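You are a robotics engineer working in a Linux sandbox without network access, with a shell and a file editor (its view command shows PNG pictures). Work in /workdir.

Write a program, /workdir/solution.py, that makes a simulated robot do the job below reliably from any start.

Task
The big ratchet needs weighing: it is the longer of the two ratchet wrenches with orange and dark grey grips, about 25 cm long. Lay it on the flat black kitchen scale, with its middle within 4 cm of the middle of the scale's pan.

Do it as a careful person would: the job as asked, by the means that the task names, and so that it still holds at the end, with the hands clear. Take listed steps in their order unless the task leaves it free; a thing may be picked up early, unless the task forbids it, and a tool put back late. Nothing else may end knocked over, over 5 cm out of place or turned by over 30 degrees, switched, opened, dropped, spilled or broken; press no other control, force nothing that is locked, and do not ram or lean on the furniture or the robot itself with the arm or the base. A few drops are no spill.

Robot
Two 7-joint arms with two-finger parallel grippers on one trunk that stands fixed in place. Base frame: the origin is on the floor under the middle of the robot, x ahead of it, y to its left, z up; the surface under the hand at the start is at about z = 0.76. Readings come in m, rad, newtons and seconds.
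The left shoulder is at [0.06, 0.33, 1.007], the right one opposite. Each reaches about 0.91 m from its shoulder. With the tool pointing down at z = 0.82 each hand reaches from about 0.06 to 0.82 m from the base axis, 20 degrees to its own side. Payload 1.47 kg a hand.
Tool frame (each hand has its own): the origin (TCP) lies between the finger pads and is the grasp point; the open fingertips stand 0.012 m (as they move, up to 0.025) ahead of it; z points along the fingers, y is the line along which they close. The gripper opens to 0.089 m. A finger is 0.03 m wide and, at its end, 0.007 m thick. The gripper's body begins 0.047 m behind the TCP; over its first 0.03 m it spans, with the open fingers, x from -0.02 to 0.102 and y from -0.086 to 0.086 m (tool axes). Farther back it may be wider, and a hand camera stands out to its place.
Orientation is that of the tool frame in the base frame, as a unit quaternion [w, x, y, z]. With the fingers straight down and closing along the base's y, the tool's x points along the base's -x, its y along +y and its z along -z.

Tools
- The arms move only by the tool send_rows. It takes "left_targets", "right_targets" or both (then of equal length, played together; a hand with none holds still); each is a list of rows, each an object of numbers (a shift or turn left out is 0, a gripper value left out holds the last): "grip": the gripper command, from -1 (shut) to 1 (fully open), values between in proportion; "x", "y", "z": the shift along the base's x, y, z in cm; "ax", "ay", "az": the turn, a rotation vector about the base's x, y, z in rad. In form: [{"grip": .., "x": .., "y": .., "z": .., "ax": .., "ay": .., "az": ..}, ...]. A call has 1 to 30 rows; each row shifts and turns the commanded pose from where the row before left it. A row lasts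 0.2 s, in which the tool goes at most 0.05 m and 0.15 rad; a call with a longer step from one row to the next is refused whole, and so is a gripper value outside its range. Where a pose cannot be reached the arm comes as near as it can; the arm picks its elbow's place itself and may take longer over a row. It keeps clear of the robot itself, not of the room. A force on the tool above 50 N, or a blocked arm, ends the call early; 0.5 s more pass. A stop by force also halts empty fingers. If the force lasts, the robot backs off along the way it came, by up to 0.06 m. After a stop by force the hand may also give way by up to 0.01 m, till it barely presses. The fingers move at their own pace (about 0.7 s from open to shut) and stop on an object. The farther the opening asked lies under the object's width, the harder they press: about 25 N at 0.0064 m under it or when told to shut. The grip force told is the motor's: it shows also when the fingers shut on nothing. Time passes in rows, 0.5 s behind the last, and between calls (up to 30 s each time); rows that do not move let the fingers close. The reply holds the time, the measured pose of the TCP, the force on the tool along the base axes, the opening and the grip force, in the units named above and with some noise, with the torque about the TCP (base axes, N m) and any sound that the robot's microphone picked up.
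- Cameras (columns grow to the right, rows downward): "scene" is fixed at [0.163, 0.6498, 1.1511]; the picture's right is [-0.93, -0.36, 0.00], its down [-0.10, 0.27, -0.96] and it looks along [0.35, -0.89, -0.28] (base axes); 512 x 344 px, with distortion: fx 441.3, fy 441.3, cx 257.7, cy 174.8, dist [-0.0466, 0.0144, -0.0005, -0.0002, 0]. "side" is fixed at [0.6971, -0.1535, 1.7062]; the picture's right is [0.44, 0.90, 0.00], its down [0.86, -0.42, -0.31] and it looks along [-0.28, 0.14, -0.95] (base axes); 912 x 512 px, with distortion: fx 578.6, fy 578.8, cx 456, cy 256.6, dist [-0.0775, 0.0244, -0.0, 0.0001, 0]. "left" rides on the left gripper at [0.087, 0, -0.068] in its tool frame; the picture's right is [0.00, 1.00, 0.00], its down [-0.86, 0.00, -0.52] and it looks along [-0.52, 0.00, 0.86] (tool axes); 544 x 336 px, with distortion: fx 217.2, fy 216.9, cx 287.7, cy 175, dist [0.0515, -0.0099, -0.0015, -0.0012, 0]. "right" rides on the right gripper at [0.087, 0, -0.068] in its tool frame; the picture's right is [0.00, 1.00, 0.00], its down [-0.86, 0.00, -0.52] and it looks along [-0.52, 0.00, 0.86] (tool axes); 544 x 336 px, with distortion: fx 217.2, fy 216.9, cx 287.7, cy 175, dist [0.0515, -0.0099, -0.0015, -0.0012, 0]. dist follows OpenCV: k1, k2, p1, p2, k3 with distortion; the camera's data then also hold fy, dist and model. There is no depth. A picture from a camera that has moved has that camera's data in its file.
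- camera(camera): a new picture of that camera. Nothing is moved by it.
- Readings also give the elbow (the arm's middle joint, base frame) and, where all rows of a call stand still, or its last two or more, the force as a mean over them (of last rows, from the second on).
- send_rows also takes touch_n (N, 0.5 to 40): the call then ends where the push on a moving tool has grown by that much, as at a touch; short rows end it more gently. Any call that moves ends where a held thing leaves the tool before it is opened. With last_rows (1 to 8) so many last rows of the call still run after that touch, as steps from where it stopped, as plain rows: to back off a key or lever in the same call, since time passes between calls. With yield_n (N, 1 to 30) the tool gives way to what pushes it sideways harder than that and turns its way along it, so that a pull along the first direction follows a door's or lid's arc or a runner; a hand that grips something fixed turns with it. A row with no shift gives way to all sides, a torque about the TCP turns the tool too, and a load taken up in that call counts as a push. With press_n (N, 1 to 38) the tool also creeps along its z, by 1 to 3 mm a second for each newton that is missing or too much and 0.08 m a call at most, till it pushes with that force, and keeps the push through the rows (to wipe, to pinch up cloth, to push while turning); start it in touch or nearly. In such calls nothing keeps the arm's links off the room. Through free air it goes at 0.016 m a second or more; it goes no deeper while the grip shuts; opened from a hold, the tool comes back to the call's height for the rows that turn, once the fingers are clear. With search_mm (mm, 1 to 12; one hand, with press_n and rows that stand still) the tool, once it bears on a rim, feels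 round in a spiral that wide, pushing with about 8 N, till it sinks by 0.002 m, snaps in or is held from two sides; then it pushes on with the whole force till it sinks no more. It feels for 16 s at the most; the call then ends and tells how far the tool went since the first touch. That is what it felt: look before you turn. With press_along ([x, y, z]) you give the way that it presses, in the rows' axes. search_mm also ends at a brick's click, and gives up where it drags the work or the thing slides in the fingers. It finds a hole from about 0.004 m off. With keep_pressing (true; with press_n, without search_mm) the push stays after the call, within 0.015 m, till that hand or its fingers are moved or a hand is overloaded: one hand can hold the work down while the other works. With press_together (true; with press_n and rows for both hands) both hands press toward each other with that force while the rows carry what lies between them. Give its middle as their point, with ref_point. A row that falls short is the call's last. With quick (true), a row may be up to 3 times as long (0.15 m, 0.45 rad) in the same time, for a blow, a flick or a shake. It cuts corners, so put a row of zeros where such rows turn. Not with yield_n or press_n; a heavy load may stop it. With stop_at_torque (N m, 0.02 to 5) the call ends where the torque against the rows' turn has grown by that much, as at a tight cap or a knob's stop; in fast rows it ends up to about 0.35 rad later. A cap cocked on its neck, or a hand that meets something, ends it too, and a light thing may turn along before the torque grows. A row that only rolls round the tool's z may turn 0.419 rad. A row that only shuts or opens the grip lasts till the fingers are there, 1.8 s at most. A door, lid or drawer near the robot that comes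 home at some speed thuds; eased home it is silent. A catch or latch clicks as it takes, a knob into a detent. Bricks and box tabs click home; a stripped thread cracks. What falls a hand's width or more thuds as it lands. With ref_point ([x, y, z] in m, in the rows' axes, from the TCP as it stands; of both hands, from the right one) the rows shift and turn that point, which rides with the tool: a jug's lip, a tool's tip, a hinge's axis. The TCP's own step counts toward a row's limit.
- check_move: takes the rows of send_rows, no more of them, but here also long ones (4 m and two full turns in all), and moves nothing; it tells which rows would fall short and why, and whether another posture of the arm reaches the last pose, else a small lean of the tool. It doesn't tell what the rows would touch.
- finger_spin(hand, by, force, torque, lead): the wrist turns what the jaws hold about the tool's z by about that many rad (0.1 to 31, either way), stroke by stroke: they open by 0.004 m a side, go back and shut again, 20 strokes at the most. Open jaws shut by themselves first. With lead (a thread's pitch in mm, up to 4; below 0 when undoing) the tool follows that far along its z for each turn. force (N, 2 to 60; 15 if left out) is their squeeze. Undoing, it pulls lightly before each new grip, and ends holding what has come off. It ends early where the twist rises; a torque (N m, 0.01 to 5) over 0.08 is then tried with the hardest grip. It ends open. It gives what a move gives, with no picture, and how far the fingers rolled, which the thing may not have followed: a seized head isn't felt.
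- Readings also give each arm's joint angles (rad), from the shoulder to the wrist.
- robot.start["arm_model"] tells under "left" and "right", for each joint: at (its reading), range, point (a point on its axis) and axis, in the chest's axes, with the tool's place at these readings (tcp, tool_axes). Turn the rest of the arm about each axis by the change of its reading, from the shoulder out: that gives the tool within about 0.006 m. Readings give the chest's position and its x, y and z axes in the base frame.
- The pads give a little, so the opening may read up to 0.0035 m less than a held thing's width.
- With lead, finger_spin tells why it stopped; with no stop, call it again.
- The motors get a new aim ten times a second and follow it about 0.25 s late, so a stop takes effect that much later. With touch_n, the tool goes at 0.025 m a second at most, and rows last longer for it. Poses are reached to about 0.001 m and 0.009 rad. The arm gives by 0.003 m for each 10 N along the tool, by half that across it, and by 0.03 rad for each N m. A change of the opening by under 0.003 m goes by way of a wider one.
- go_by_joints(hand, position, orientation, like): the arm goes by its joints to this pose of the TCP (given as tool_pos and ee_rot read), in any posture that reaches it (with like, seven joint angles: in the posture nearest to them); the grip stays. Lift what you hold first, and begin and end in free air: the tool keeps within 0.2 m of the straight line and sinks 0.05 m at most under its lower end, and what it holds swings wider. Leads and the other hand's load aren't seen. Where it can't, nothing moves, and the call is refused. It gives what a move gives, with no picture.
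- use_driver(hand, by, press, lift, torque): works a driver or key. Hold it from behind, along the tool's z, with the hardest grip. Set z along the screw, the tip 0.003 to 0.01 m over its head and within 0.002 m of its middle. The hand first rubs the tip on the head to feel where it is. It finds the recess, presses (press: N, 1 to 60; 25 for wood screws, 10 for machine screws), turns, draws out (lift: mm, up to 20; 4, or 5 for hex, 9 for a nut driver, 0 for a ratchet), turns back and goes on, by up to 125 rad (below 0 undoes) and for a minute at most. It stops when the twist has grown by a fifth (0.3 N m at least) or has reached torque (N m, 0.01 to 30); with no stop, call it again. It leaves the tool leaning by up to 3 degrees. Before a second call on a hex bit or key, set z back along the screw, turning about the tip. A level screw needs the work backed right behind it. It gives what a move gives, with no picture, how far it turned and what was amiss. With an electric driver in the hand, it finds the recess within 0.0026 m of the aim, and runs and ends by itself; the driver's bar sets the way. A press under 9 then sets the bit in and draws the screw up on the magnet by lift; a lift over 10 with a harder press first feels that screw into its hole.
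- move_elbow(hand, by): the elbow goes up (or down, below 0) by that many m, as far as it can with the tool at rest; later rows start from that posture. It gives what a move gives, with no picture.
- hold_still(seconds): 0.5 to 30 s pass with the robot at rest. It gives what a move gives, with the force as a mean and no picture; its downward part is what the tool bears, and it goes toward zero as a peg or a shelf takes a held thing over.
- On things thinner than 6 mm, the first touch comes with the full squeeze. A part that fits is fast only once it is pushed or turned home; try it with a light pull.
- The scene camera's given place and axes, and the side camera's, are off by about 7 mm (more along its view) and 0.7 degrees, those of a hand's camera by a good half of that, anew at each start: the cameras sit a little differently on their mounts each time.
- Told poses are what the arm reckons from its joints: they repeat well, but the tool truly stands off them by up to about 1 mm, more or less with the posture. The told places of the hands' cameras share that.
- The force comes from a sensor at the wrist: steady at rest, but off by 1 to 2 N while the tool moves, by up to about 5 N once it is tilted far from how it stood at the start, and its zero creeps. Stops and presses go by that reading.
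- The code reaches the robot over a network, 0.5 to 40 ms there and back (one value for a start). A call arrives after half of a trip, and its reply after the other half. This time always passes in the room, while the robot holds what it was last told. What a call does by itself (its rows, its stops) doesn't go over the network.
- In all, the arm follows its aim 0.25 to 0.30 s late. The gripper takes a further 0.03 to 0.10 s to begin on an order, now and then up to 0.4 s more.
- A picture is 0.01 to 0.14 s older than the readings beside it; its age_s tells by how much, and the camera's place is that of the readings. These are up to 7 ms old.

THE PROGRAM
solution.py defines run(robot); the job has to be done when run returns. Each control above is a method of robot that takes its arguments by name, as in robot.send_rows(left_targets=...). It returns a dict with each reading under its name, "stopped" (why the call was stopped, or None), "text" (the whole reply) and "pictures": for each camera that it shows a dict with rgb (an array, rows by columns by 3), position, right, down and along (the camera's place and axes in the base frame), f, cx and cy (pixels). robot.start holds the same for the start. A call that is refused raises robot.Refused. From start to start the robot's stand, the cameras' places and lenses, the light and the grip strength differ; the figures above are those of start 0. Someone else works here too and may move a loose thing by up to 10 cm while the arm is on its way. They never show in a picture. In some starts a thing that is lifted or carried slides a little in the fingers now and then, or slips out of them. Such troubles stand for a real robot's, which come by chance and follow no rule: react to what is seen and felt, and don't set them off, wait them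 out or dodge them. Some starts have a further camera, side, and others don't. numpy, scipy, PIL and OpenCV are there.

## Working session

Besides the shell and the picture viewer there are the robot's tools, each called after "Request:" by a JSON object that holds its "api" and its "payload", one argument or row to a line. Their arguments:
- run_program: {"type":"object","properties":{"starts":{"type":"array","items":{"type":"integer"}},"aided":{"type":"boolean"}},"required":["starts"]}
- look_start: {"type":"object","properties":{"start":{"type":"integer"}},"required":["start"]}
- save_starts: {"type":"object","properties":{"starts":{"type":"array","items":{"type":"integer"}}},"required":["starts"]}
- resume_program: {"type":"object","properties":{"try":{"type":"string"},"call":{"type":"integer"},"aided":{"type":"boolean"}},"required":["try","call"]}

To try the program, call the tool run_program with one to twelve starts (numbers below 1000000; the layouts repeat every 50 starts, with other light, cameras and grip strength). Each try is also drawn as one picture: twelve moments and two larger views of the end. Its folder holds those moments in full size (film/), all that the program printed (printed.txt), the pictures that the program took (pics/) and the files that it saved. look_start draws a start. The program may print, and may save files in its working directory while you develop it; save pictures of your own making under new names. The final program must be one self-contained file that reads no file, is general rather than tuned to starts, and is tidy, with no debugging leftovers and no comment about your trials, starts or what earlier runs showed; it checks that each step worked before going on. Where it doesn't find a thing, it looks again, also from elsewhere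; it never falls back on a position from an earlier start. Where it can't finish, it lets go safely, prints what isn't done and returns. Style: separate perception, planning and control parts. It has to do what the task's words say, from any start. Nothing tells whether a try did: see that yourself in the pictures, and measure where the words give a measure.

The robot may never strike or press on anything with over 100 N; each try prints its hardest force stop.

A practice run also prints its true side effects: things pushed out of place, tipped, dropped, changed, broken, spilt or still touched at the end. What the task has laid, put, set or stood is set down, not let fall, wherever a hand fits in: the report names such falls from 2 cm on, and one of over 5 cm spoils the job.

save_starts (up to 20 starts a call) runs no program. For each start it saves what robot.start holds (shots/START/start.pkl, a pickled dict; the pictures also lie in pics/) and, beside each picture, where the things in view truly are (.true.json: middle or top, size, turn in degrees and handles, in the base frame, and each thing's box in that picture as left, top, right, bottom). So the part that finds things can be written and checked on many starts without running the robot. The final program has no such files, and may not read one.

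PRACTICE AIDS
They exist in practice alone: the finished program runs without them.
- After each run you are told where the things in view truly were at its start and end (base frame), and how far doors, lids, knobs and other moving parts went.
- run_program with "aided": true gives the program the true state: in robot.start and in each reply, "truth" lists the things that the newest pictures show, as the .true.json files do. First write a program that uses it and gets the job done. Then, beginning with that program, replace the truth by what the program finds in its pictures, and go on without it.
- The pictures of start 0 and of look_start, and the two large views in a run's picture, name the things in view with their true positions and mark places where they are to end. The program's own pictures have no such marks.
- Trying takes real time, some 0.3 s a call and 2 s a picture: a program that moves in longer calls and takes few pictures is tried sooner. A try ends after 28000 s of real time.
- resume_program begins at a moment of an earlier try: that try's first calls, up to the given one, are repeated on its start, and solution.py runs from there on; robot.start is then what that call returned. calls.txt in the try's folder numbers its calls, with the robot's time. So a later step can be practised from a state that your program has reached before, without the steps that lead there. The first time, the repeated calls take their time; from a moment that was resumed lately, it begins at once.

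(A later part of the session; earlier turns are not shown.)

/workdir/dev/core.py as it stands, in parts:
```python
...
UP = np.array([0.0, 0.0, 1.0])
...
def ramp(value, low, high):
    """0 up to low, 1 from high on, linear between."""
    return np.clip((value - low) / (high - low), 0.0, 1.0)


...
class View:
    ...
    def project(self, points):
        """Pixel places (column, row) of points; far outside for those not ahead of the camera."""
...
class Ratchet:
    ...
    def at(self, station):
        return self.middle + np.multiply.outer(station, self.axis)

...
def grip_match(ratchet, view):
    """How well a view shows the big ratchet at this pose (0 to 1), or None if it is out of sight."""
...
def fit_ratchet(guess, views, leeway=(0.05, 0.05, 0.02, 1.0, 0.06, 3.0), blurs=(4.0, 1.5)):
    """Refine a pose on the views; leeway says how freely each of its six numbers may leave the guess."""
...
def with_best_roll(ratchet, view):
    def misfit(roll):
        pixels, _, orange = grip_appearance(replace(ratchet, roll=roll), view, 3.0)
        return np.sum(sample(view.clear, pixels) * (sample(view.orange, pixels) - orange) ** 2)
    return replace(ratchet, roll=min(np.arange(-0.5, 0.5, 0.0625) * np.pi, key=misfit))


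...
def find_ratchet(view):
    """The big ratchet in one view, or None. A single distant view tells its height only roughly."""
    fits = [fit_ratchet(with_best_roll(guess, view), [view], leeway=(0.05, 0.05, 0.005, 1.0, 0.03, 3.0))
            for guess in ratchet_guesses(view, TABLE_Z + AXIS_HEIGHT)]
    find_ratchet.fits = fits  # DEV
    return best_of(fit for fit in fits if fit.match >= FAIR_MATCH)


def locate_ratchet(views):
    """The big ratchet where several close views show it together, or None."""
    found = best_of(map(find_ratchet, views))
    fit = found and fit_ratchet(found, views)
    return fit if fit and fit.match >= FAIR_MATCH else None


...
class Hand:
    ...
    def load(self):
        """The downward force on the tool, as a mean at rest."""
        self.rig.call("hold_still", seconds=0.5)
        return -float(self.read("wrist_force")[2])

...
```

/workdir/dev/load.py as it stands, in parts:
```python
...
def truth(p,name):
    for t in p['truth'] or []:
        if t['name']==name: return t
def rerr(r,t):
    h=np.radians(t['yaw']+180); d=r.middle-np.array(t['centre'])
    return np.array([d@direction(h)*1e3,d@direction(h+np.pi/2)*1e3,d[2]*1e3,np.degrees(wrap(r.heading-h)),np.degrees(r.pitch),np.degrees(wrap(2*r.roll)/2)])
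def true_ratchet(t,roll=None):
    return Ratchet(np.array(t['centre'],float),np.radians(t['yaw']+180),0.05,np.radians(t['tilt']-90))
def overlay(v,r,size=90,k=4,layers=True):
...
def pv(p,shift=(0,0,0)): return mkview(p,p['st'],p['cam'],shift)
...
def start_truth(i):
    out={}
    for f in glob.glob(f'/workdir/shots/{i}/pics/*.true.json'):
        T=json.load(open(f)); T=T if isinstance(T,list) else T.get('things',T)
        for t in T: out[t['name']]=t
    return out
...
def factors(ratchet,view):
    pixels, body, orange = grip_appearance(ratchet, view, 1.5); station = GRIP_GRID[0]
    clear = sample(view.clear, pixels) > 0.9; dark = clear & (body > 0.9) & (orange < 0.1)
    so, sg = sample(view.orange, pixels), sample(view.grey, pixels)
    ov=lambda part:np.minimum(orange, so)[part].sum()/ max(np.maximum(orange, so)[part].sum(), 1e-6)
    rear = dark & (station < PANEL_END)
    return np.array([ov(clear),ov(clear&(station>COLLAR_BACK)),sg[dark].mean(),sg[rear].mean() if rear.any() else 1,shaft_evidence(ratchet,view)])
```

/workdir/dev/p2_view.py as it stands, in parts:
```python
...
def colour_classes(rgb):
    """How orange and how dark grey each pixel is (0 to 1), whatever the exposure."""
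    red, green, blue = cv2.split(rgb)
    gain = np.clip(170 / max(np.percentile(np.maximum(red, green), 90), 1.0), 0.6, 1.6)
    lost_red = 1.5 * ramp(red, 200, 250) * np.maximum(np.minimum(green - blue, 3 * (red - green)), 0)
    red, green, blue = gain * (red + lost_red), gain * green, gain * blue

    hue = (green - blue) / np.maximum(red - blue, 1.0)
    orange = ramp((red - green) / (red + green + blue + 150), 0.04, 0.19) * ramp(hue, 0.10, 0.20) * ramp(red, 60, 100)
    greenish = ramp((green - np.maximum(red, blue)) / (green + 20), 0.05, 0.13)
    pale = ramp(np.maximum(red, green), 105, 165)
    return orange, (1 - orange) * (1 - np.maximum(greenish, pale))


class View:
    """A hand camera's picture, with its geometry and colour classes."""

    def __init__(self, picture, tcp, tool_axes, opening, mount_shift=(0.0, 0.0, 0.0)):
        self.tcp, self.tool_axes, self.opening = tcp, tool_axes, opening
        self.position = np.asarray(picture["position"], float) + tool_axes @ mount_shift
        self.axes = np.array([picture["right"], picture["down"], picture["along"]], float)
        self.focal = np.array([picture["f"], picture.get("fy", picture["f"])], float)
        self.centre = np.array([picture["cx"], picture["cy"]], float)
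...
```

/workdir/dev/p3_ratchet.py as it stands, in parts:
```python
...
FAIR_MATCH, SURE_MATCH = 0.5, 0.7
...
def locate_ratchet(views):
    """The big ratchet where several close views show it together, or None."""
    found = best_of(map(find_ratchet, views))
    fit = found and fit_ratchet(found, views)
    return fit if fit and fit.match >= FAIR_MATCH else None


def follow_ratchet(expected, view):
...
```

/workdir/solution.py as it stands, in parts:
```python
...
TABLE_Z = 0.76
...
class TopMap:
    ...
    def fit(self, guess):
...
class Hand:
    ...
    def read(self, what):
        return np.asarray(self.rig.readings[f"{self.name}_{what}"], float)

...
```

```bash
cd /workdir/dev; cat harness2.py; echo ------; cat t16.py; echo -----; cat t20.py; echo -----; cat t21.py; echo ----; cat load.py; ls /tmp/*.pkl; ls ../runs | tail -30
```

```text
# ===== development harness (not part of the final program) =====
import pickle as _pickle
class _Spy:
    def __init__(s, robot):
        s.r=robot; s.start=robot.start; s.Refused=robot.Refused; s.pics=[]; s.T={}; s.T0={}; s.st=robot.start; s.tag=''; s.hook=None; s.log=[]
        s.note(robot.start)
        for c in('left','right'): s.keep(robot.start,c,'start')
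    def note(s,r):
        for t in r.get('truth') or []: s.T[t['name']]=t; s.T0.setdefault(t['name'],t)
    def keep(s,r,c,tag):
        p=dict(r['pictures'][c]); p.update(tag=tag,cam=c,truth=[s.T[n] for n in('big ratchet','kitchen scale') if n in s.T],fresh=[t['name'] for t in r.get('truth') or []],st={k:v for k,v in s.st.items() if k not in('pictures','truth','arm_model')}); s.pics.append(p)
    def __getattr__(s,name):
        def f(**kw):
            r=s.hook(name,kw) if s.hook else None
            if r is None: r=getattr(s.r,name)(**kw)
            if 'left_tool_pos' in r: s.st=r
            s.note(r)
            s.log.append((name,{k:(len(v) if k.endswith('targets') else v) for k,v in kw.items()},r.get('text')))
            if name=='camera': s.keep(r,kw['camera'],s.tag)
            return r
        return f
    def save(s): _pickle.dump(s.pics,open('explore.pkl','wb')); _pickle.dump(s.log,open('log.pkl','wb'))
_real_run=run
_notes=[]
def _e(spy,r):
    t=spy.T.get('big ratchet')
    if not t or r is None: return 'none' if r is None else 'm%.2f'%r.match
    h=np.radians(t['yaw']+180); d=r.middle-np.array(t['centre'])
    return 'err s%+.0f l%+.0f z%+.0f h%+.1f p%+.1f m%.2f'%(d@direction(h)*1e3,d@direction(h+np.pi/2)*1e3,d[2]*1e3,np.degrees(wrap(r.heading-h)),np.degrees(r.pitch),r.match)
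def _es(spy,s):
    t=spy.T.get('kitchen scale')
    if not t or s is None: return 'none' if s is None else 'm%.2f'%s.match
    return 'err x%+.0f y%+.0f h%+.1f m%.2f'%(*((s.centre-t['centre'][:2])*1e3),np.degrees(wrap(s.heading-np.radians(t['yaw']+90))),s.match)
def run(robot):
    spy=_Spy(robot); G=globals()
    def watch(name,fmt):
        f=G[name]
        def g(*a,**k):
            r=f(*a,**k); _notes.append('%5.1f #%d %s %s %s'%(spy.st['time_s'],len(spy.pics)-1,spy.tag,name,fmt(spy,r))); return r
        G[name]=g
    for n in('find_ratchet','follow_ratchet'): watch(n,_e)
    watch('find_scale',_es)
    for n in('survey','share_roles','sight','pick_up','take_hold','free_shaft','carry','set_down','let_go_safely'):
        def mk(n,f):
            def g(self,*a,**k):
                spy.tag=n if n!='take_hold' else spy.tag; spy.job=self; r=f(self,*a,**k)
                _notes.append('%5.1f %s done %s %s w%.4f z%.4f %s'%(spy.st['time_s'],n,self.carrier.name,_e(spy,r[0]) if n=='sight' else '',self.carrier.opening,self.carrier.pose.position[2],np.round(self.carrier.mount_shift*1e3,1))); return r
            return g
        setattr(Job,n,mk(n,getattr(Job,n)))
    if '_inject' in G: _inject(spy)
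    try:
        _real_run(spy)
        if spy.T:
            h=spy.job.hands[0]; spy.tag='end'; h.rig.readings=spy.st; h.travel(lookout_pose(LOOKOUTS[3],1)); h.look()
            for n in('small ratchet','spinner handle','bit case lid','bit case','star bit socket','kitchen scale'):
                if n in spy.T:
                    a,b=spy.T0[n],spy.T[n]; d=np.array(b['centre'])-a['centre']
                    if abs(d).max()>0.0025 or abs(b.get('yaw',0)-a.get('yaw',0))>2: print('moved',n,np.round(d*1e3),b.get('yaw',0)-a.get('yaw',0))
    finally: spy.save(); open('notes.txt','w').write('\n'.join(_notes)+'\n')
------
from load import *
# gather every picture with a fresh truth of the ratchet, with calibrated mounts
D=[]
for f in sorted(glob.glob('/workdir/runs/0*/explore.pkl')):
    run=f.split('/')[-2]
    if int(run[:3]) not in(6,7,8,9,12,13,14): continue
    P=pickle.load(open(f,'rb'))
    if len(P)<6 or 'cam' not in P[0]: continue
    sh={c:calibrate_mount([pv(p) for p in P if p['cam']==c and p['st'][c+'_width']>0.088 and p.get('tag')!='start'][:4]) for c in('left','right')}
    seen=set()
    for j,p in enumerate(P):
        t=truth(p,'big ratchet')
        if not t or 'big ratchet' not in p.get('fresh',['big ratchet']): continue
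        key=(p['cam'],tuple(np.round(p['st'][p['cam']+'_tool_pos'],2)),tuple(np.round(t['centre'],2)))
        if key in seen: continue
        seen.add(key); q=dict(p); q.update(run=run,j=j,shift=sh[p['cam']]); D.append(q)
pickle.dump(D,open('/tmp/D.pkl','wb')); print(len(D))
-----
from load import *
import sys
D=pickle.load(open('/tmp/D.pkl','rb'))
def expose(p,g):
    q=dict(p); q['rgb']=np.clip(p['rgb'].astype(np.float32)*g,0,255); return q
p=[p for p in D if p['run']=='014_start30' and p['j']==8][0]
v=pv(p,p['shift']); r=true_ratchet(truth(p,'big ratchet'))
for s in(-0.075,-0.05,-0.03):
    a,b=v.project(r.at(s)-0.004*r.left),v.project(r.at(s)+0.02*r.left)
    print(s,[tuple(v.rgb[int(y),int(x)].astype(int).tolist()) for x,y in np.linspace(a,b,9)])
def classes(v,mode):
    k,lo,hi=mode
    red,green,blue=cv2.split(v.rgb); gain=np.clip(170/np.percentile(np.maximum(red,green),90),0.6,1.6)
    red=red+k*ramp(red,lo,hi)*np.clip(np.minimum(green-blue,3*(red-green)),0,None)
    red,green,blue=red*gain,green*gain,blue*gain
    hue=(green-blue)/np.maximum(red-blue,1.0)
    v.orange=ramp((red-green)/(red+green+blue+150),0.04,0.19)*ramp(hue,0.10,0.20)*ramp(red,60,100)
    v.green=ramp((green-np.maximum(red,blue))/(green+20),0.05,0.13)
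    v.grey=(1-v.orange)*(1-np.maximum(v.green,ramp(np.maximum(red,green),105,165)))
    return v
sets={'bright':[p for p in D if p['run'] in('014_start30','012_start20','012_start22','014_start31')],'mid':[p for p in D if p['run'] in('014_start33','013_start29','009_start15','013_start27')]}
for name,g in(('bright',1.0),('bright',1.2),('mid',1.0)):
    S=[p for p in sets[name] if p['cam']=='left' and p['tag'] in('sight','pick_up','carry','survey')]
    for mode in((0,220,250),(1.0,220,250),(1.5,220,250),(1.5,190,245)):
        M=[];E=[]
        for p in S:
            v=classes(pv(expose(p,g),p['shift']),mode); t=truth(p,'big ratchet'); r=with_best_roll(true_ratchet(t),v)
            if grip_match(r,v) is None: continue
            f=fit_ratchet(r,[v],leeway=(0.01,0.01,0.005,0.2,0.03,1.0),blurs=(4.0,1.5)); M.append(f.match); E.append(rerr(f,t)[:4])
        print(name,g,mode,len(M),'match',np.percentile(M,(0,10,50)),'rms',np.sqrt(np.mean(np.square(E),0)).round(1),'bias',np.mean(E,0).round(1),flush=True)
-----
from load import *
import core,sys
D=pickle.load(open('/tmp/D.pkl','rb'))
def expose(p,g):
    q=dict(p); q['rgb']=np.clip(p['rgb'].astype(np.float32)*g,0,255); return q
runs=sorted({p['run'] for p in D if int(p['run'][:3])>=8})
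for g in map(float,sys.argv[1:]):
  T=[];F=[];miss=0;SC=[]
  for run in runs:
    S=[p for p in D if p['run']==run and p['j']<=9 and p['tag'] in('survey','sight')]
    for p in S:
        v=pv(expose(p,g),p['shift']); t=truth(p,'big ratchet'); find_ratchet(v); best=0
        for f in find_ratchet.fits:
            e=rerr(f,t)
            if np.abs(e[:2]).max()<25 and abs(e[3])<15: best=max(best,f.match)
            else: F.append((round(f.match,2),run,p['j'],p['cam'],e[:4].round().tolist()))
        if p['cam']=='left' and p['j']>=6: T.append((round(best,2),run,p['j']))
    P=pickle.load(open(f'/workdir/runs/{run}/explore.pkl','rb')); sh={p['cam']:p['shift'] for p in D if p['run']==run}
    if len(sh)==2:
        find_scale([pv(expose(P[j],g),sh[P[j]['cam']]) for j in(4,5)]); b=find_scale.best
        SC.append((round(b.match,2),run,np.abs(serr(b,truth(P[5],'kitchen scale'))).max().round()))
  print('gain',g,'true',len(T),sorted(T)[:4],np.percentile([t[0] for t in T],(10,50)))
  print('  false',sorted(F)[-4:]); print('  scale',len(SC),sorted(SC)[:3],'max err',max(s[2] for s in SC),flush=True)
----
import pickle,glob,re,time,numpy as np,cv2,os
src=''.join(open(f).read() for f in sorted(glob.glob('/workdir/dev/p[0-9]_*.py')))
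open('/workdir/dev/core.py','w').write(src)
from core import *
np.set_printoptions(precision=3,suppress=True,linewidth=200)
def mkview(p,st,cam,shift=(0,0,0)):
    q=st[cam+'_ee_rot']
    return View(p,np.array(st[cam+'_tool_pos']),Rotation.from_quat([q[1],q[2],q[3],q[0]]).as_matrix(),st[cam+'_width'],np.array(shift,float))
def start(i): return pickle.load(open(f'/workdir/shots/{i}/start.pkl','rb'))
def truth(p,name):
    for t in p['truth'] or []:
        if t['name']==name: return t
def rerr(r,t):
    h=np.radians(t['yaw']+180); d=r.middle-np.array(t['centre'])
    return np.array([d@direction(h)*1e3,d@direction(h+np.pi/2)*1e3,d[2]*1e3,np.degrees(wrap(r.heading-h)),np.degrees(r.pitch),np.degrees(wrap(2*r.roll)/2)])
def true_ratchet(t,roll=None):
    return Ratchet(np.array(t['centre'],float),np.radians(t['yaw']+180),0.05,np.radians(t['tilt']-90))
def overlay(v,r,size=90,k=4,layers=True):
    c=v.project(r.at(-0.05)).astype(int); 
    x0,y0=c[0]-size//2,c[1]-int(size*0.7); w,h=size,int(round(size*1.4))
    M=np.array([[k,0,-x0*k],[0,k,-y0*k]],float)
    W=lambda im:cv2.warpAffine(im,M,(w*k,h*k),flags=cv2.INTER_LINEAR)
    a=W(v.rgb[:,:,::-1].astype('u1')); b=W((np.dstack([v.grey,v.grey*0,v.orange])*255*(0.4+0.6*v.clear[...,None])).astype('u1'))
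    pix,body,o=grip_appearance(r,v,1.5)
    for p,bb,oo in zip(pix,body,o):
        if bb>0.5: cv2.circle(b,tuple(((p-[x0,y0])*k).round().astype(int)),1,(0,255,255) if oo>0.5 else (255,255,255),-1)
    return np.vstack([a,b])
R6=[8,21,24,35,13,14]
def run6(i): return pickle.load(open(f'/workdir/runs/006_start{i}/explore.pkl','rb'))
def run4(i): return pickle.load(open(f'/workdir/runs/004_start{i}/explore.pkl','rb'))
def pv(p,shift=(0,0,0)): return mkview(p,p['st'],p['cam'],shift)
def shifts(P): return {c:calibrate_mount([pv(p) for p in P if p['cam']==c and p['st'][c+'_width']>0.085]) for c in('left','right')}
import json
def start_truth(i):
    out={}
    for f in glob.glob(f'/workdir/shots/{i}/pics/*.true.json'):
        T=json.load(open(f)); T=T if isinstance(T,list) else T.get('things',T)
        for t in T: out[t['name']]=t
    return out
def serr(s,t): return np.r_[(s.centre-t['centre'][:2])*1e3,np.degrees(wrap(s.heading-np.radians(t['yaw']+90)))]
def hide_scale(v,t):
    c=np.array(t['centre']); v.hide(np.array([(c[0]+a*.125,c[1]+b*.1,0.778) for a in(-1,1) for b in(-1,1)])); return v
def factors(ratchet,view):
    pixels, body, orange = grip_appearance(ratchet, view, 1.5); station = GRIP_GRID[0]
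    clear = sample(view.clear, pixels) > 0.9; dark = clear & (body > 0.9) & (orange < 0.1)
    so, sg = sample(view.orange, pixels), sample(view.grey, pixels)
    ov=lambda part:np.minimum(orange, so)[part].sum()/ max(np.maximum(orange, so)[part].sum(), 1e-6)
    rear = dark & (station < PANEL_END)
    return np.array([ov(clear),ov(clear&(station>COLLAR_BACK)),sg[dark].mean(),sg[rear].mean() if rear.any() else 1,shaft_evidence(ratchet,view)])
/tmp/D.pkl
/tmp/o.pkl
011_start104
011_start105
011_start106
011_start107
011_start108
011_start109
012_start18
012_start20
012_start21
012_start22
013_start23
013_start24
013_start26
013_start27
013_start28
013_start29
014_start26
014_start30
014_start31
014_start32
014_start33
019_start221
019_start237
019_start238
019_start245
019_start265
019_start272
019_start30
019_start33
019_start38
```

```bash
cd /workdir/dev; export OMP_NUM_THREADS=1 OPENBLAS_NUM_THREADS=1; sed -i 's/in(6,7,8,9,12,13,14)/in(6,7,8,9,12,13,14,19)/' t16.py; python t16.py; cat ../runs/019_start33/notes.txt; cat ../runs/019_start265/notes.txt
cat > t24.py <<'E'
from load import *
D=pickle.load(open('/tmp/D.pkl','rb'))
ims=[]
for run in('019_start33','019_start265','019_start237','019_start30'):
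    row=[]
    for p in D:
        if p['run']==run and p['cam']=='left' and p['tag'] in('sight','pick_up') and len(row)<6:
            v=pv(p,p['shift']); t=truth(p,'big ratchet'); r=with_best_roll(true_ratchet(t),v)
            f=fit_ratchet(r,[v],leeway=(0.01,0.01,0.005,0.2,0.03,1.0))
            print(run,p['j'],p['tag'],round(f.match,2),factors(f,v),rerr(f,t))
            row.append(cv2.resize(overlay(v,f,size=110,k=3),(260,728)))
    ims.append(np.hstack(row[:6]))
w=min(i.shape[1] for i in ims)
cv2.imwrite('z.png',np.vstack([i[:,:w] for i in ims[:2]]))
E
python t24.py
```

```text
883
  9.0 #5 survey find_scale err x-0 y-3 h-0.8 m0.69
  9.0 #5 survey find_ratchet none
  9.0 #5 survey find_ratchet none
 15.1 #7 survey find_ratchet err s+2 l+0 z-4 h+1.3 p+3.1 m0.69
 15.1 #7 survey find_ratchet none
 23.2 #9 survey find_ratchet none
 23.2 #9 survey find_ratchet none
 31.8 #11 survey find_ratchet err s+1 l-1 z-2 h-0.1 p+3.2 m0.64
 31.8 #11 survey find_ratchet none
 39.3 #13 survey find_ratchet err s-1 l+1 z+0 h+3.4 p+2.8 m0.59
 39.3 #13 survey find_ratchet none
 39.3 survey done left  w0.0887 z0.9596 [-5.6  0.4  0.4]
 43.5 share_roles done left  w0.0887 z0.9595 [-5.6  0.4  0.4]
 48.6 #15 sight find_ratchet err s+1 l+1 z-2 h+0.5 p+2.6 m0.88
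 48.6 #15 sight find_ratchet err s+2 l+1 z-2 h+0.4 p+2.5 m0.56
 48.6 sight done left err s+2 l+1 z-2 h+0.5 p+2.0 m0.56 w0.0887 z0.8974 [-5.6  0.4  0.4]
 55.3 #16 pick_up follow_ratchet err s+3 l+2 z-6 h+1.3 p+1.9 m0.80
 62.6 #17 pick_up follow_ratchet err s+6 l+3 z-9 h+1.3 p+1.7 m0.80
 64.2 take_hold done left  w0.0163 z0.7882 [-5.6  0.4  0.4]
 67.1 pick_up done left  w0.0163 z0.8378 [-5.6  0.4  0.4]
 70.6 #18 carry follow_ratchet err s+4 l+2 z-6 h+1.4 p+0.8 m0.79
 70.6 #19 carry find_scale err x+1 y-2 h+1.6 m0.69
 75.7 #20 carry follow_ratchet err s+2 l+0 z-2 h+0.4 p+0.9 m0.84
 75.7 #21 carry find_scale err x+0 y-2 h-0.3 m0.69
 75.7 carry done left  w0.0160 z0.8377 [-5.6  0.4  0.4]
 88.6 set_down done left  w0.0336 z0.8650 [-5.6  0.4  0.4]
 92.3 #23 sight find_ratchet err s+8 l-3 z-13 h-0.4 p+2.9 m0.76
 92.3 #23 sight find_ratchet err s+14 l+7 z-22 h-0.4 p+3.4 m0.78
 92.3 sight done left err s+1 l+0 z-2 h-0.4 p+1.8 m0.76 w0.0887 z0.9182 [-5.6  0.4  0.4]
 92.3 #24 sight find_scale err x+0 y-0 h+0.0 m0.69
  8.8 #5 survey find_scale err x-2 y-3 h+0.0 m0.70
  8.8 #5 survey find_ratchet none
  8.8 #5 survey find_ratchet none
 14.8 #7 survey find_ratchet err s-1 l-0 z-1 h+0.2 p+2.4 m0.89
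 14.8 #7 survey find_ratchet none
 14.8 survey done left  w0.0888 z0.9999 [-7.9 -2.3  3.8]
 21.0 share_roles done left  w0.0888 z0.9999 [-7.9 -2.3  3.8]
 25.8 #9 sight find_ratchet err s+2 l+1 z-1 h+0.6 p+2.6 m0.85
 25.8 #9 sight find_ratchet err s+2 l+1 z-2 h+0.7 p+2.3 m0.60
 25.8 sight done left err s+2 l+0 z-2 h+0.5 p+1.7 m0.60 w0.0888 z0.9005 [-7.6 -2.2  3.4]
 32.9 #10 pick_up follow_ratchet err s+3 l+1 z-6 h+1.4 p+1.4 m0.82
 40.2 #11 pick_up follow_ratchet err s+5 l+2 z-8 h+2.0 p+1.1 m0.79
 41.8 take_hold done left  w0.0163 z0.7880 [-7.6 -2.2  3.4]
 44.8 pick_up done left  w0.0163 z0.8371 [-7.6 -2.2  3.4]
 48.3 #12 carry follow_ratchet err s+5 l+1 z-7 h+1.3 p+0.4 m0.74
 48.3 #13 carry find_scale err x+1 y-3 h+2.0 m0.63
 53.6 #14 carry follow_ratchet err s+2 l-0 z-4 h+1.4 p-0.1 m0.84
 53.6 #15 carry find_scale err x+2 y-3 h+0.4 m0.68
 53.6 carry done left  w0.0161 z0.8376 [-7.6 -2.2  3.4]
 66.8 set_down done left  w0.0336 z0.8657 [-7.6 -2.2  3.4]
 70.5 #17 sight find_ratchet err s+8 l-3 z-14 h+0.1 p+2.9 m0.75
 70.5 #17 sight find_ratchet err s+14 l+6 z-24 h-0.6 p+3.2 m0.75
 70.5 sight done left err s+0 l-0 z-2 h+0.2 p+0.1 m0.69 w0.0888 z0.9175 [-7.6 -2.2  3.4]
 70.5 #18 sight find_scale err x-0 y-1 h-0.0 m0.69
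019_start33 14 sight 0.88 [0.827 0.847 0.988 0.979 1.   ] [ 1.217  1.135 -1.576  0.525  2.552 15.319]
019_start33 15 sight 0.56 [0.557 0.676 0.941 0.865 1.   ] [ 1.903  0.853 -1.585  0.328  2.501 15.244]
019_start33 16 pick_up 0.8 [0.732 0.769 0.992 0.901 1.   ] [ 3.026  1.697 -4.877  1.229  2.614 13.797]
019_start33 17 pick_up 0.8 [0.759 0.812 0.993 1.    1.   ] [ 5.643  2.364 -7.213  1.046  2.824 14.936]
019_start33 22 sight 0.87 [0.846 0.88  0.977 0.978 1.   ] [-3.263  1.955  5.103 -0.421  0.065 17.655]
019_start33 23 sight 0.78 [0.701 0.807 0.968 0.963 1.   ] [ 1.31   1.402 -1.683  0.459  1.68  23.017]
019_start265 8 sight 0.85 [0.835 0.857 0.97  0.939 1.   ] [ 1.575  0.667 -1.309  0.635  2.616 16.174]
019_start265 9 sight 0.6 [0.579 0.715 0.934 0.851 1.   ] [ 2.047  0.547 -1.79   0.742  2.254 14.804]
019_start265 10 pick_up 0.81 [0.72  0.763 0.994 1.    1.   ] [ 3.278  0.841 -5.112  0.943  2.812 13.267]
019_start265 11 pick_up 0.81 [0.75  0.817 0.993 1.    1.   ] [ 5.243  1.853 -6.627  1.411  2.348 14.691]
019_start265 16 sight 0.85 [0.813 0.844 0.974 0.954 1.   ] [-3.061  0.987  3.789  0.275  0.057 15.94 ]
019_start265 17 sight 0.73 [0.622 0.754 0.972 0.954 1.   ] [ 1.427  0.196 -1.96   0.47   1.325 18.535]
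019_start237 8 sight 0.87 [0.862 0.909 0.982 0.965 1.   ] [-1.089  0.422  1.494  0.56   3.086 15.034]
019_start237 9 sight 0.8 [0.728 0.866 0.98  0.953 1.   ] [ 0.625  0.084 -1.76   0.524  2.483 15.998]
019_start237 10 pick_up 0.9 [0.839 0.901 0.997 0.98  1.   ] [ 1.532  0.146 -1.804  0.962  2.674 13.091]
019_start237 11 pick_up 0.85 [0.813 0.875 0.995 1.    1.   ] [ 1.465  0.299 -1.387  0.799  1.988 13.175]
019_start237 16 sight 0.87 [0.852 0.905 0.99  0.98  1.   ] [-4.796  1.157  5.194 -0.082  0.811 15.418]
019_start237 17 sight 0.85 [0.761 0.89  0.991 0.983 1.   ] [-1.052 -0.923 -0.29  -0.232  1.952 19.802]
019_start30 8 sight 0.88 [0.818 0.855 0.985 0.97  1.   ] [ 0.601  2.352  2.194  0.605  2.959 15.787]
019_start30 9 sight 0.76 [0.664 0.776 0.987 0.971 1.   ] [ 1.549  0.963  0.128  0.929  2.67  16.603]
019_start30 10 pick_up 0.87 [0.801 0.851 0.991 0.971 1.   ] [ 3.427  1.535 -4.289  1.172  2.952 15.374]
019_start30 11 pick_up 0.84 [0.785 0.83  0.997 1.    1.   ] [ 3.066  1.18  -3.739  1.183  2.305 15.049]
019_start30 16 sight 0.89 [0.868 0.896 0.994 0.99  1.   ] [ 0.048  1.965  3.444  0.251  1.598 20.97 ]
019_start30 17 sight 0.84 [0.74  0.852 0.993 0.985 1.   ] [ 1.833  0.738  0.582  0.983  2.095 23.588]
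```

View /workdir/dev/z.png

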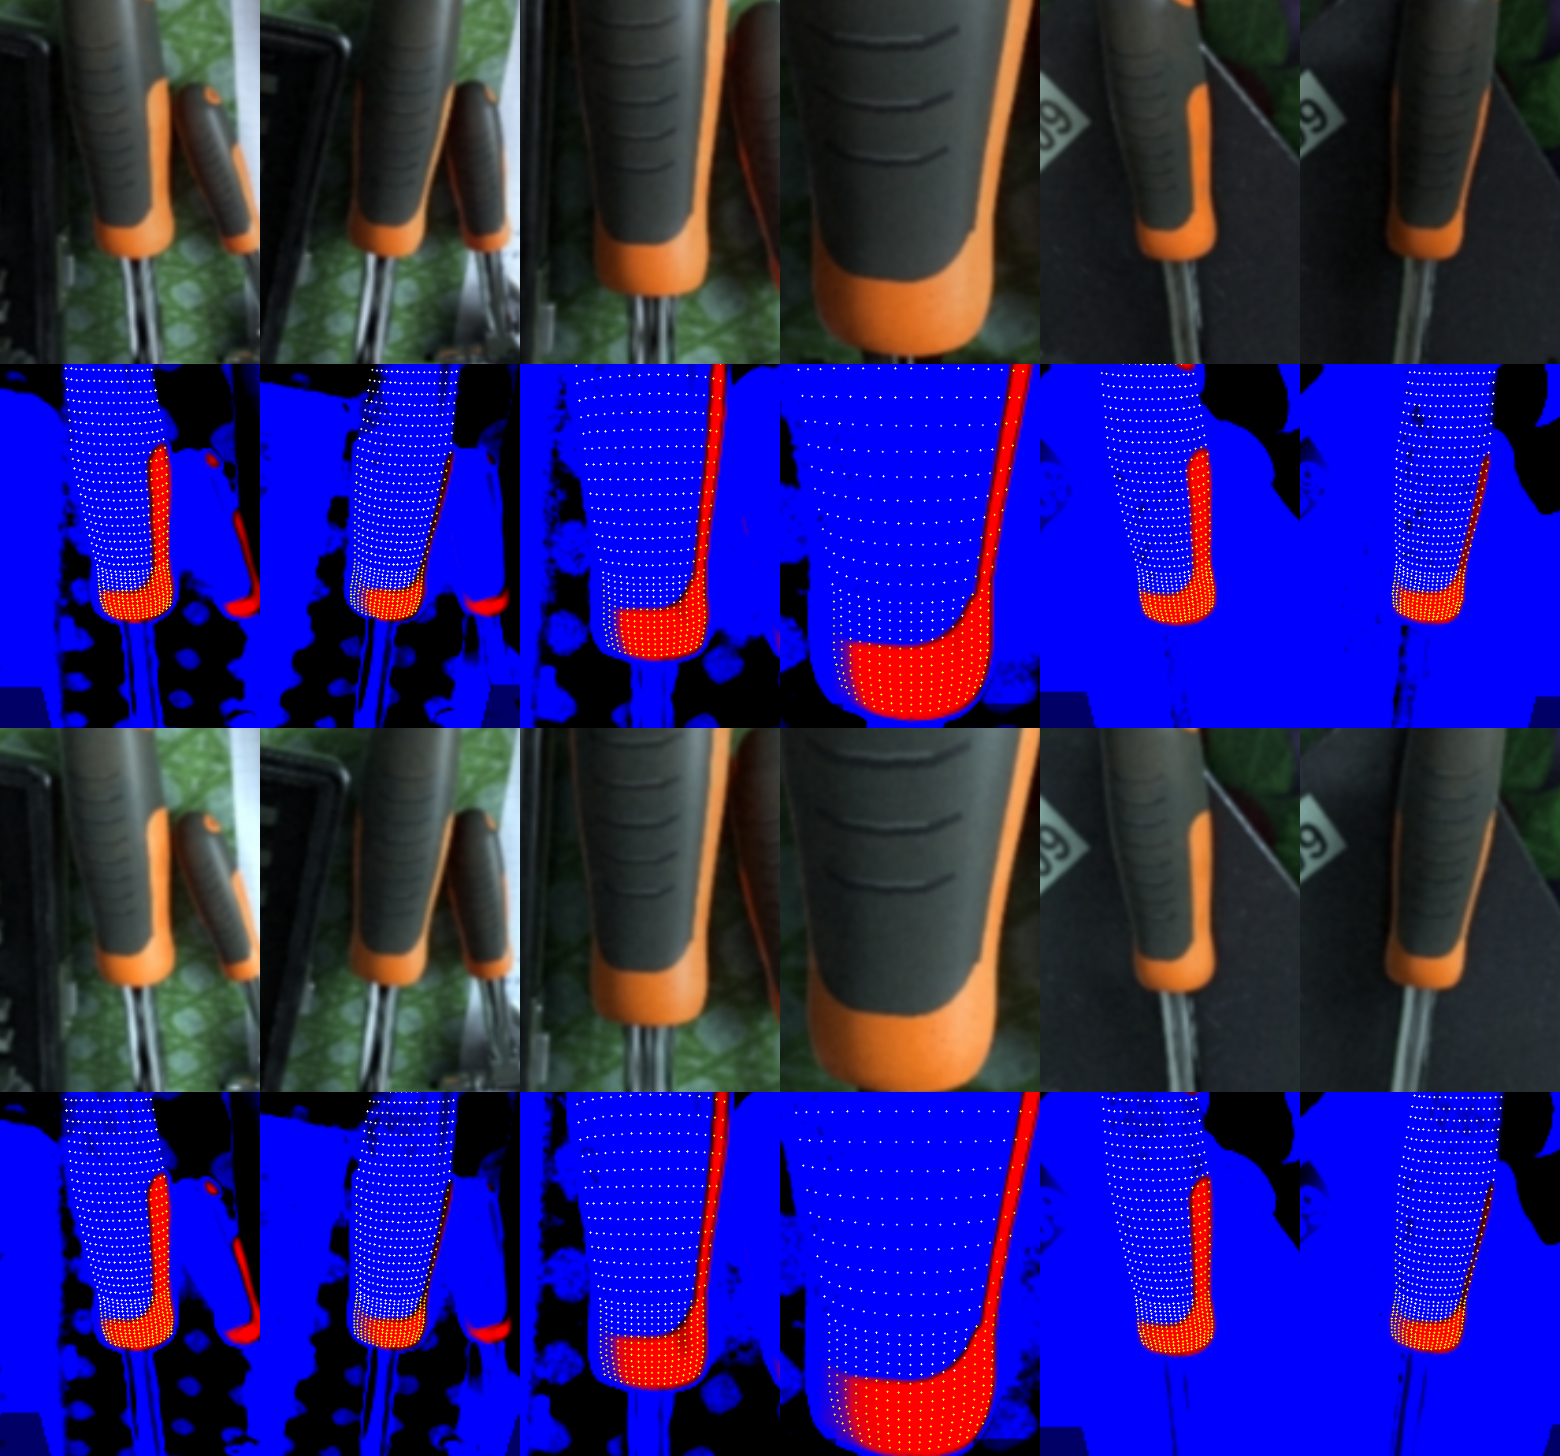

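```bash
cd /workdir/dev; export OMP_NUM_THREADS=1 OPENBLAS_NUM_THREADS=1
cat > t25.py <<'E'
from load import *
import core
D=pickle.load(open('/tmp/D.pkl','rb'))
for run,j in(('019_start33',17),('019_start265',11),('019_start33',15)):
    p=[p for p in D if p['run']==run and p['j']==j][0]
    v=pv(p,p['shift']); r=true_ratchet(truth(p,'big ratchet'))
    print(run,j,'p90',np.percentile(v.rgb[...,:2].max(2),90))
    a,b=v.project(r.at(-0.031)-0.018*r.left+0.005*UP),v.project(r.at(-0.031)+0.018*r.left+0.005*UP)
    print([tuple(v.rgb[int(y),int(x)].astype(int).tolist()) for x,y in np.linspace(a,b,19)])
def make(lo,hi,base,a,b):
    def colour_classes(rgb):
        red, green, blue = cv2.split(rgb)
        gain = np.clip(170 / max(np.percentile(np.maximum(red, green), 90), 1.0), 0.6, 1.6)
        lost_red = 1.5 * ramp(red, 200, 250) * np.maximum(np.minimum(green - blue, 3 * (red - green)), 0)
        red, green, blue = gain * (red + lost_red), gain * green, gain * blue
        hue = (green - blue) / np.maximum(red - blue, 1.0)
        orange = ramp((red - green) / (red + green + blue + base), a, b) * ramp(hue, 0.10, 0.20) * ramp(red, lo, hi)
        greenish = ramp((green - np.maximum(red, blue)) / (green + 20), 0.05, 0.13)
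        pale = ramp(np.maximum(red, green), 105, 165)
        return orange, (1 - orange) * (1 - np.maximum(greenish, pale))
    return colour_classes
sets={'dark':('019_start33','019_start265','019_start30'),'other':('019_start237','019_start221','019_start245','019_start272','019_start238','019_start38')}
for mode in((60,100,150,0.04,0.19),(40,70,150,0.04,0.19),(35,60,100,0.045,0.20),(30,55,60,0.05,0.22),(30,55,100,0.04,0.16)):
    core.colour_classes=make(*mode)
    for name,runs in sets.items():
        S=[p for p in D if p['run'] in runs and p['cam']=='left' and p['tag'] in('sight','pick_up','carry','survey')]
        M=[];E=[]
        for p in S:
            v=pv(p,p['shift']); t=truth(p,'big ratchet'); r=with_best_roll(true_ratchet(t),v)
            if grip_match(r,v) is None: continue
            f=fit_ratchet(r,[v],leeway=(0.01,0.01,0.005,0.2,0.03,1.0),blurs=(4.0,1.5)); M.append(f.match); E.append(rerr(f,t)[:4])
        print(mode,name,len(M),'match',np.percentile(M,(0,10,50)),'rms',np.sqrt(np.mean(np.square(E),0)).round(1),'bias',np.mean(E,0).round(1),flush=True)
E
time python t25.py
```

```text
019_start33 17 p90 200.59074
[(22, 31, 28), (21, 31, 28), (51, 37, 28), (65, 28, 9), (78, 34, 11), (104, 47, 15), (145, 67, 21), (179, 85, 30), (199, 100, 39), (202, 106, 44), (210, 114, 51), (226, 126, 57), (232, 138, 71), (231, 148, 86), (234, 160, 100), (231, 152, 86), (228, 150, 83), (37, 31, 13), (30, 30, 20)]
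019_start265 11 p90 211.0929
[(29, 42, 39), (29, 42, 36), (67, 37, 19), (85, 43, 14), (98, 49, 17), (135, 67, 22), (170, 88, 30), (190, 101, 39), (210, 109, 37), (218, 117, 44), (232, 129, 51), (242, 138, 60), (250, 154, 84), (253, 171, 108), (252, 172, 107), (252, 165, 94), (120, 77, 35), (34, 37, 21), (26, 31, 18)]
019_start33 15 p90 168.9068
[(17, 26, 15), (29, 28, 18), (52, 29, 20), (60, 26, 11), (70, 30, 11), (86, 40, 16), (103, 51, 23), (121, 63, 32), (140, 76, 40), (144, 82, 44), (186, 102, 49), (194, 112, 57), (211, 127, 70), (231, 150, 90), (236, 160, 98), (233, 159, 94), (215, 152, 95), (86, 54, 24), (35, 29, 16)]
(60, 100, 150, 0.04, 0.19) dark 29 match [0.562 0.633 0.836] rms [2.7 1.4 3.4 0.9] bias [ 1.7  1.  -1.5  0.8]
(60, 100, 150, 0.04, 0.19) other 55 match [0.804 0.847 0.873] rms [2.1 1.  2.6 0.8] bias [0.4 0.3 1.1 0.2]
(40, 70, 150, 0.04, 0.19) dark 29 match [0.638 0.702 0.861] rms [2.2 1.2 2.7 0.8] bias [ 1.2  0.7 -0.6  0.6]
(40, 70, 150, 0.04, 0.19) other 55 match [0.806 0.845 0.876] rms [2.1 1.1 2.8 0.8] bias [0.2 0.2 1.5 0.1]
(35, 60, 100, 0.045, 0.2) dark 29 match [0.661 0.747 0.856] rms [2.1 1.1 2.6 0.7] bias [ 1.   0.7 -0.   0.4]
(35, 60, 100, 0.045, 0.2) other 55 match [0.76  0.819 0.864] rms [2.2 1.2 3.3 0.8] bias [-0.1  0.2  2.1 -0.1]
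(30, 55, 60, 0.05, 0.22) dark 29 match [0.675 0.763 0.845] rms [2.  1.2 2.6 0.7] bias [0.9 0.6 0.3 0.3]
(30, 55, 60, 0.05, 0.22) other 55 match [0.722 0.79  0.859] rms [2.3 1.2 3.5 0.8] bias [-0.2  0.2  2.4 -0.1]
(30, 55, 100, 0.04, 0.16) dark 29 match [0.7   0.777 0.837] rms [1.9 1.3 2.9 0.6] bias [0.5 0.7 1.3 0.3]
(30, 55, 100, 0.04, 0.16) other 55 match [0.691 0.765 0.852] rms [2.4 1.4 4.2 0.8] bias [-0.6  0.3  3.3 -0.2]
real	0m41.593s
user	0m40.722s
sys	0m0.595s
```

```bash
cd /workdir/dev; export OMP_NUM_THREADS=1 OPENBLAS_NUM_THREADS=1
echo OLD; time python t21.py 1.0
sed -i 's/ramp(red, 60, 100)/ramp(red, 35, 65)/' p2_view.py
echo NEW; time python t21.py 1.0
```

```text
OLD
gain 1.0 true 86 [(0, '014_start33', 8), (0, '019_start33', 8), (0.6, '019_start265', 9), (0.69, '014_start33', 6)] [0.79 0.88]
  false [(0.54, '014_start30', 7, 'right', [28.0, 81.0, -3.0, -129.0]), (0.55, '019_start30', 7, 'right', [31.0, 82.0, -3.0, -129.0]), (0.56, '019_start221', 7, 'right', [-2.0, 10.0, -4.0, 20.0]), (0.57, '008_start0', 9, 'left', [78.0, 105.0, -2.0, -58.0])]
  scale 30 [(0.68, '013_start27', np.float64(2.0)), (0.68, '019_start245', np.float64(2.0)), (0.69, '014_start32', np.float64(3.0))] max err 4.0
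NEW
gain 1.0 true 86 [(0, '014_start33', 8), (0, '019_start33', 8), (0.69, '019_start265', 9), (0.74, '014_start33', 6)] [0.84 0.88]
  false [(0.57, '008_start0', 9, 'left', [64.0, 98.0, -7.0, -89.0]), (0.58, '009_start16', 6, 'left', [67.0, 183.0, -8.0, 173.0]), (0.58, '019_start272', 6, 'left', [72.0, 183.0, -8.0, 171.0]), (0.58, '019_start30', 7, 'right', [26.0, 80.0, -3.0, -129.0])]
  scale 30 [(0.68, '013_start27', np.float64(2.0)), (0.68, '019_start245', np.float64(2.0)), (0.69, '014_start32', np.float64(3.0))] max err 4.0
real	4m16.739s
user	4m12.276s
sys	0m1.249s

real	4m9.993s
user	4m7.233s
sys	0m0.965s
```

```bash
cd /workdir/dev; export OMP_NUM_THREADS=1 OPENBLAS_NUM_THREADS=1
cat > t26.py <<'E'
from load import *
import core
D=pickle.load(open('/tmp/D.pkl','rb'))
runs=sorted({p['run'] for p in D if int(p['run'][:3])>=8})
out=[];tr=[]
for run in runs:
    S=[p for p in D if p['run']==run and p['tag']=='sight' and p['cam']=='left'][:2]
    if len(S)<2 or S[1]['j']!=S[0]['j']+1: continue
    V=[pv(p,p['shift']) for p in S]; t=truth(S[1],'big ratchet')
    r=locate_ratchet(V); tr.append((round(r.match,2) if r else 0,run,np.abs(rerr(r,t)[:3]).max().round(1) if r else None))
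    F=[]
    for v in V:
        find_ratchet(v)
        for f in find_ratchet.fits:
            e=rerr(f,t)
            if not(np.abs(e[:2]).max()<25 and abs(e[3])<15) and f.match>0.35:
                g=fit_ratchet(f,V); e2=rerr(g,t)
                if not(np.abs(e2[:2]).max()<25 and abs(e2[3])<15): out.append((round(g.match,2),round(f.match,2),run,e2[:4].round().tolist()))
print(sorted(tr)[:6], 'max err',max(t[2] or 0 for t in tr)); print(*sorted(out)[-8:],sep='\n')
E
time python t26.py
```

```text
[(0, '009_start20', None), (0, '012_start20', None), (0, '012_start21', None), (0, '012_start22', None), (0.66, '019_start33', np.float64(1.5)), (0.68, '014_start33', np.float64(2.0))] max err 3.5
(0.5, 0.41, '013_start29', [192.0, 221.0, -69.0, -77.0])
(0.5, 0.42, '009_start16', [186.0, 217.0, -67.0, -79.0])
(0.51, 0.4, '012_start22', [300.0, 221.0, -72.0, -81.0])
(0.51, 0.42, '009_start17', [185.0, 219.0, -63.0, -78.0])
(0.51, 0.46, '009_start20', [217.0, 220.0, -49.0, -75.0])
(0.51, 0.47, '009_start19', [161.0, 195.0, -41.0, -81.0])
(0.52, 0.4, '019_start272', [197.0, 224.0, -72.0, -79.0])
(0.53, 0.36, '009_start16', [34.0, 98.0, -12.0, -139.0])
real	4m49.910s
user	4m45.368s
sys	0m0.516s
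```

```bash
cd /workdir/dev; export OMP_NUM_THREADS=1 OPENBLAS_NUM_THREADS=1
cat > t27.py <<'E'
from load import *
R=[];S=[]
for d in sorted(os.listdir('/workdir/shots'),key=int):
    T=start_truth(int(d))
    if 'big ratchet' in T: R.append([int(d),*T['big ratchet']['centre'],T['big ratchet']['yaw']])
    if 'kitchen scale' in T: S.append([int(d),*T['kitchen scale']['centre'],T['kitchen scale']['yaw']])
R=np.array(R);S=np.array(S)
print(len(R),R.min(0),R.max(0)); print(len(S),S.min(0),S.max(0))
E
python t27.py; cat inject.py; cat mkinj.py
```

```text
120 [  0.      0.663   0.056   0.778 177.   ] [279.      0.663   0.156   0.778 177.   ]
114 [  0.      0.37   -0.16    0.769 -90.   ] [279.      0.37   -0.06    0.769 -90.   ]
def _inject(spy):
    import json
    key=round(float(spy.start['left_tool_pos'][2]),4)
    mode=_MODES.get(key,'none'); _notes.append('mode '+mode); print('mode',mode)
    state={'n':0,'done':False}
    def side(name):
        rig=Rig(spy); rig.readings=spy.st; return Hand(rig,name)
    def drop(kw,share):
        k=[k for k in kw if k.endswith('targets')][0]; rows=kw[k]; n=max(1,int(len(rows)*share))
        spy.r.send_rows(**{k:rows[:n]+[{'grip':-0.2},{'x':0.0},{'x':0.0}]})
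        r=dict(spy.r.send_rows(**{k:[{'grip':-1.0},{'x':0.0}]})); r['stopped']='injected slip'; return r
    def push_scale(d):
        h=side(spy.job.watcher.name); back=h.pose; c=np.array(spy.T['kitchen scale']['centre']); d=np.array([*d,0.]); u=unit(d)
        half=abs(u[0])*0.11+abs(u[1])*0.085
        p=Pose(c-u*(half+0.035),0.0).at_height(0.79)
        h.travel(p.at_height(0.86),0.0); h.move(p); h.move(p.moved(d+u*0.025),speed=0.06); h.move(h.pose.moved(-0.01*u)); h.move(h.pose.at_height(0.86)); h.travel(back)
    def drag_scale(d):
        h=side(spy.job.watcher.name); back=h.pose; c=np.array(spy.T['kitchen scale']['centre']); d=np.array([*d,0.])
        p=Pose(c+[0.02,0.12,0],0.0).at_height(0.79)
        h.travel(p.at_height(0.86),0.0); h.move(p); h.move(p.moved(d+[0,-0.028,0]),speed=0.06); h.move(h.pose.moved([0,0.01,0])); h.move(h.pose.at_height(0.86)); h.travel(back)
    def move_ratchet(d,turn):
        h=side('left'); back=h.pose; w=h.opening; t=spy.T['big ratchet']; r=Ratchet(np.array(t['centre'],float),wrap(np.radians(t['yaw']+180)))
        g=grasp_pose(r,SHAFT_GRASPS[0],1); h.travel(g.moved(0.06*UP),0.033); h.feel_down(g.position[2],4); h.set_opening(0)
        q=replace(g.moved([*d,0.035]),yaw=g.yaw+turn); h.move(g.moved(0.035*UP),q); h.feel_down(0.78,3); h.set_opening(0.037); h.move(h.pose.moved(0.07*UP)); h.travel(back,min(w,0.089)); h.move(back)
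    def nudge(d):
        h=side(spy.job.carrier.name); h.move(h.pose.moved([*d,0.]))
    if mode=='right':
        def share(self,scale,ratchet):
            self.watcher,self.carrier=self.hands; self.watcher.travel(watch_poses(scale,ratchet,1)[0])
        Job.share_roles=share; mode='none'
    def hook(name,kw):
        if state['done']: return None
        stage,when,what=mode.split(':') if mode!='none' else ('','','')
        if not stage or spy.tag!=stage or name!='send_rows': return None
        if not any(k.startswith(spy.job.carrier.name) for k in kw): return None
        state['n']+=1
        if state['n']!=int(when): return None
        state['done']=True; _notes.append('inject '+what)
        r=eval(what,globals(),dict(nudge=nudge,drop=drop,kw=kw,push_scale=push_scale,drag_scale=drag_scale,move_ratchet=move_ratchet))
        return r
    spy.hook=hook
import sys,pickle
M=eval(sys.argv[1]); out={}
for i,m in M.items():
    S=pickle.load(open(f'/workdir/shots/{i}/start.pkl','rb')); k=round(float(S['left_tool_pos'][2]),4); assert k not in out; out[k]=m
import glob
src=''.join(open(f).read() for f in sorted(glob.glob('/workdir/dev/p[0-9]_*.py')))+open('/workdir/dev/harness2.py').read()+open('/workdir/dev/inject.py').read()+f'_MODES={out!r}\n'
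open('/workdir/solution.py','w').write(src)
```

```bash
cd /workdir/dev; export OMP_NUM_THREADS=1 OPENBLAS_NUM_THREADS=1
python - <<'E'
import re
s=open('p3_ratchet.py').read()
old='''    return fit if fit and fit.match >= FAIR_MATCH else None

'''
new='''    return fit if fit and fit.match >= FAIR_MATCH and fit.middle[2] > TABLE_Z else None

'''
assert s.count(old)==1
open('p3_ratchet.py','w').write(s.replace(old,new))
s=open('p2_view.py').read()
old=s[s.index('def colour_classes'):s.index('class View')]
new='''def colour_classes(rgb):
    """How orange and how dark grey each pixel is (0 to 1), whatever the exposure."""
    red, green, blue = cv2.split(rgb)
    gain = np.clip(170 / max(np.percentile(np.maximum(red, green), 90), 1.0), 0.6, 1.6)
    # Bright orange clips in red and turns yellowish; its green tells how much red was lost.
    lost_red = 1.5 * ramp(red, 200, 250) * np.maximum(np.minimum(green - blue, 3 * (red - green)), 0)
    red, green, blue = gain * (red + lost_red), gain * green, gain * blue

    redness = (red - green) / (red + green + blue + 150)
    hue = (green - blue) / np.maximum(red - blue, 1.0)
    orange = ramp(redness, 0.04, 0.19) * ramp(hue, 0.10, 0.20) * ramp(red, 35, 65)
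    greenish = ramp((green - np.maximum(red, blue)) / (green + 20), 0.05, 0.13)
    pale = ramp(np.maximum(red, green), 105, 165)
    return orange, (1 - orange) * (1 - np.maximum(greenish, pale))


'''
open('p2_view.py','w').write(s.replace(old,new))
E
python mkinj.py "{33:'sight:2:move_ratchet((-0.075,0.012),0.0)', 265:'carry:1:drop(kw,0.33)', 24:'set_down:1:nudge((0.0,-0.07))', 30:'carry:2:drop(kw,0.8)', 221:'pick_up:1:push_scale((0.0,-0.09))'}"; wc -l ../solution.py; grep -h "^mode" ../runs/01[234]*/notes.txt
```

```text
1159 ../solution.py
mode pick_up:1:move_ratchet((-0.09,0.01),0.1)
mode sight:2:move_ratchet((-0.07,0.0),-0.05)
mode sight:2:move_ratchet((-0.075,0.012),0.0)
mode sight:2:move_ratchet((-0.095,-0.004),0.05)
mode set_down:1:nudge((0.0,0.07))
mode set_down:1:nudge((0.0,-0.07))
mode right
mode sight:1:push_scale((0.0,0.10))
mode carry:1:drop(kw,0.33)
mode carry:2:drop(kw,0.45)
mode right
mode carry:1:drop(kw,0.4)
mode carry:1:drop(kw,0.5)
mode carry:2:drop(kw,0.65)
mode pick_up:6:drop(kw,0.7)
```

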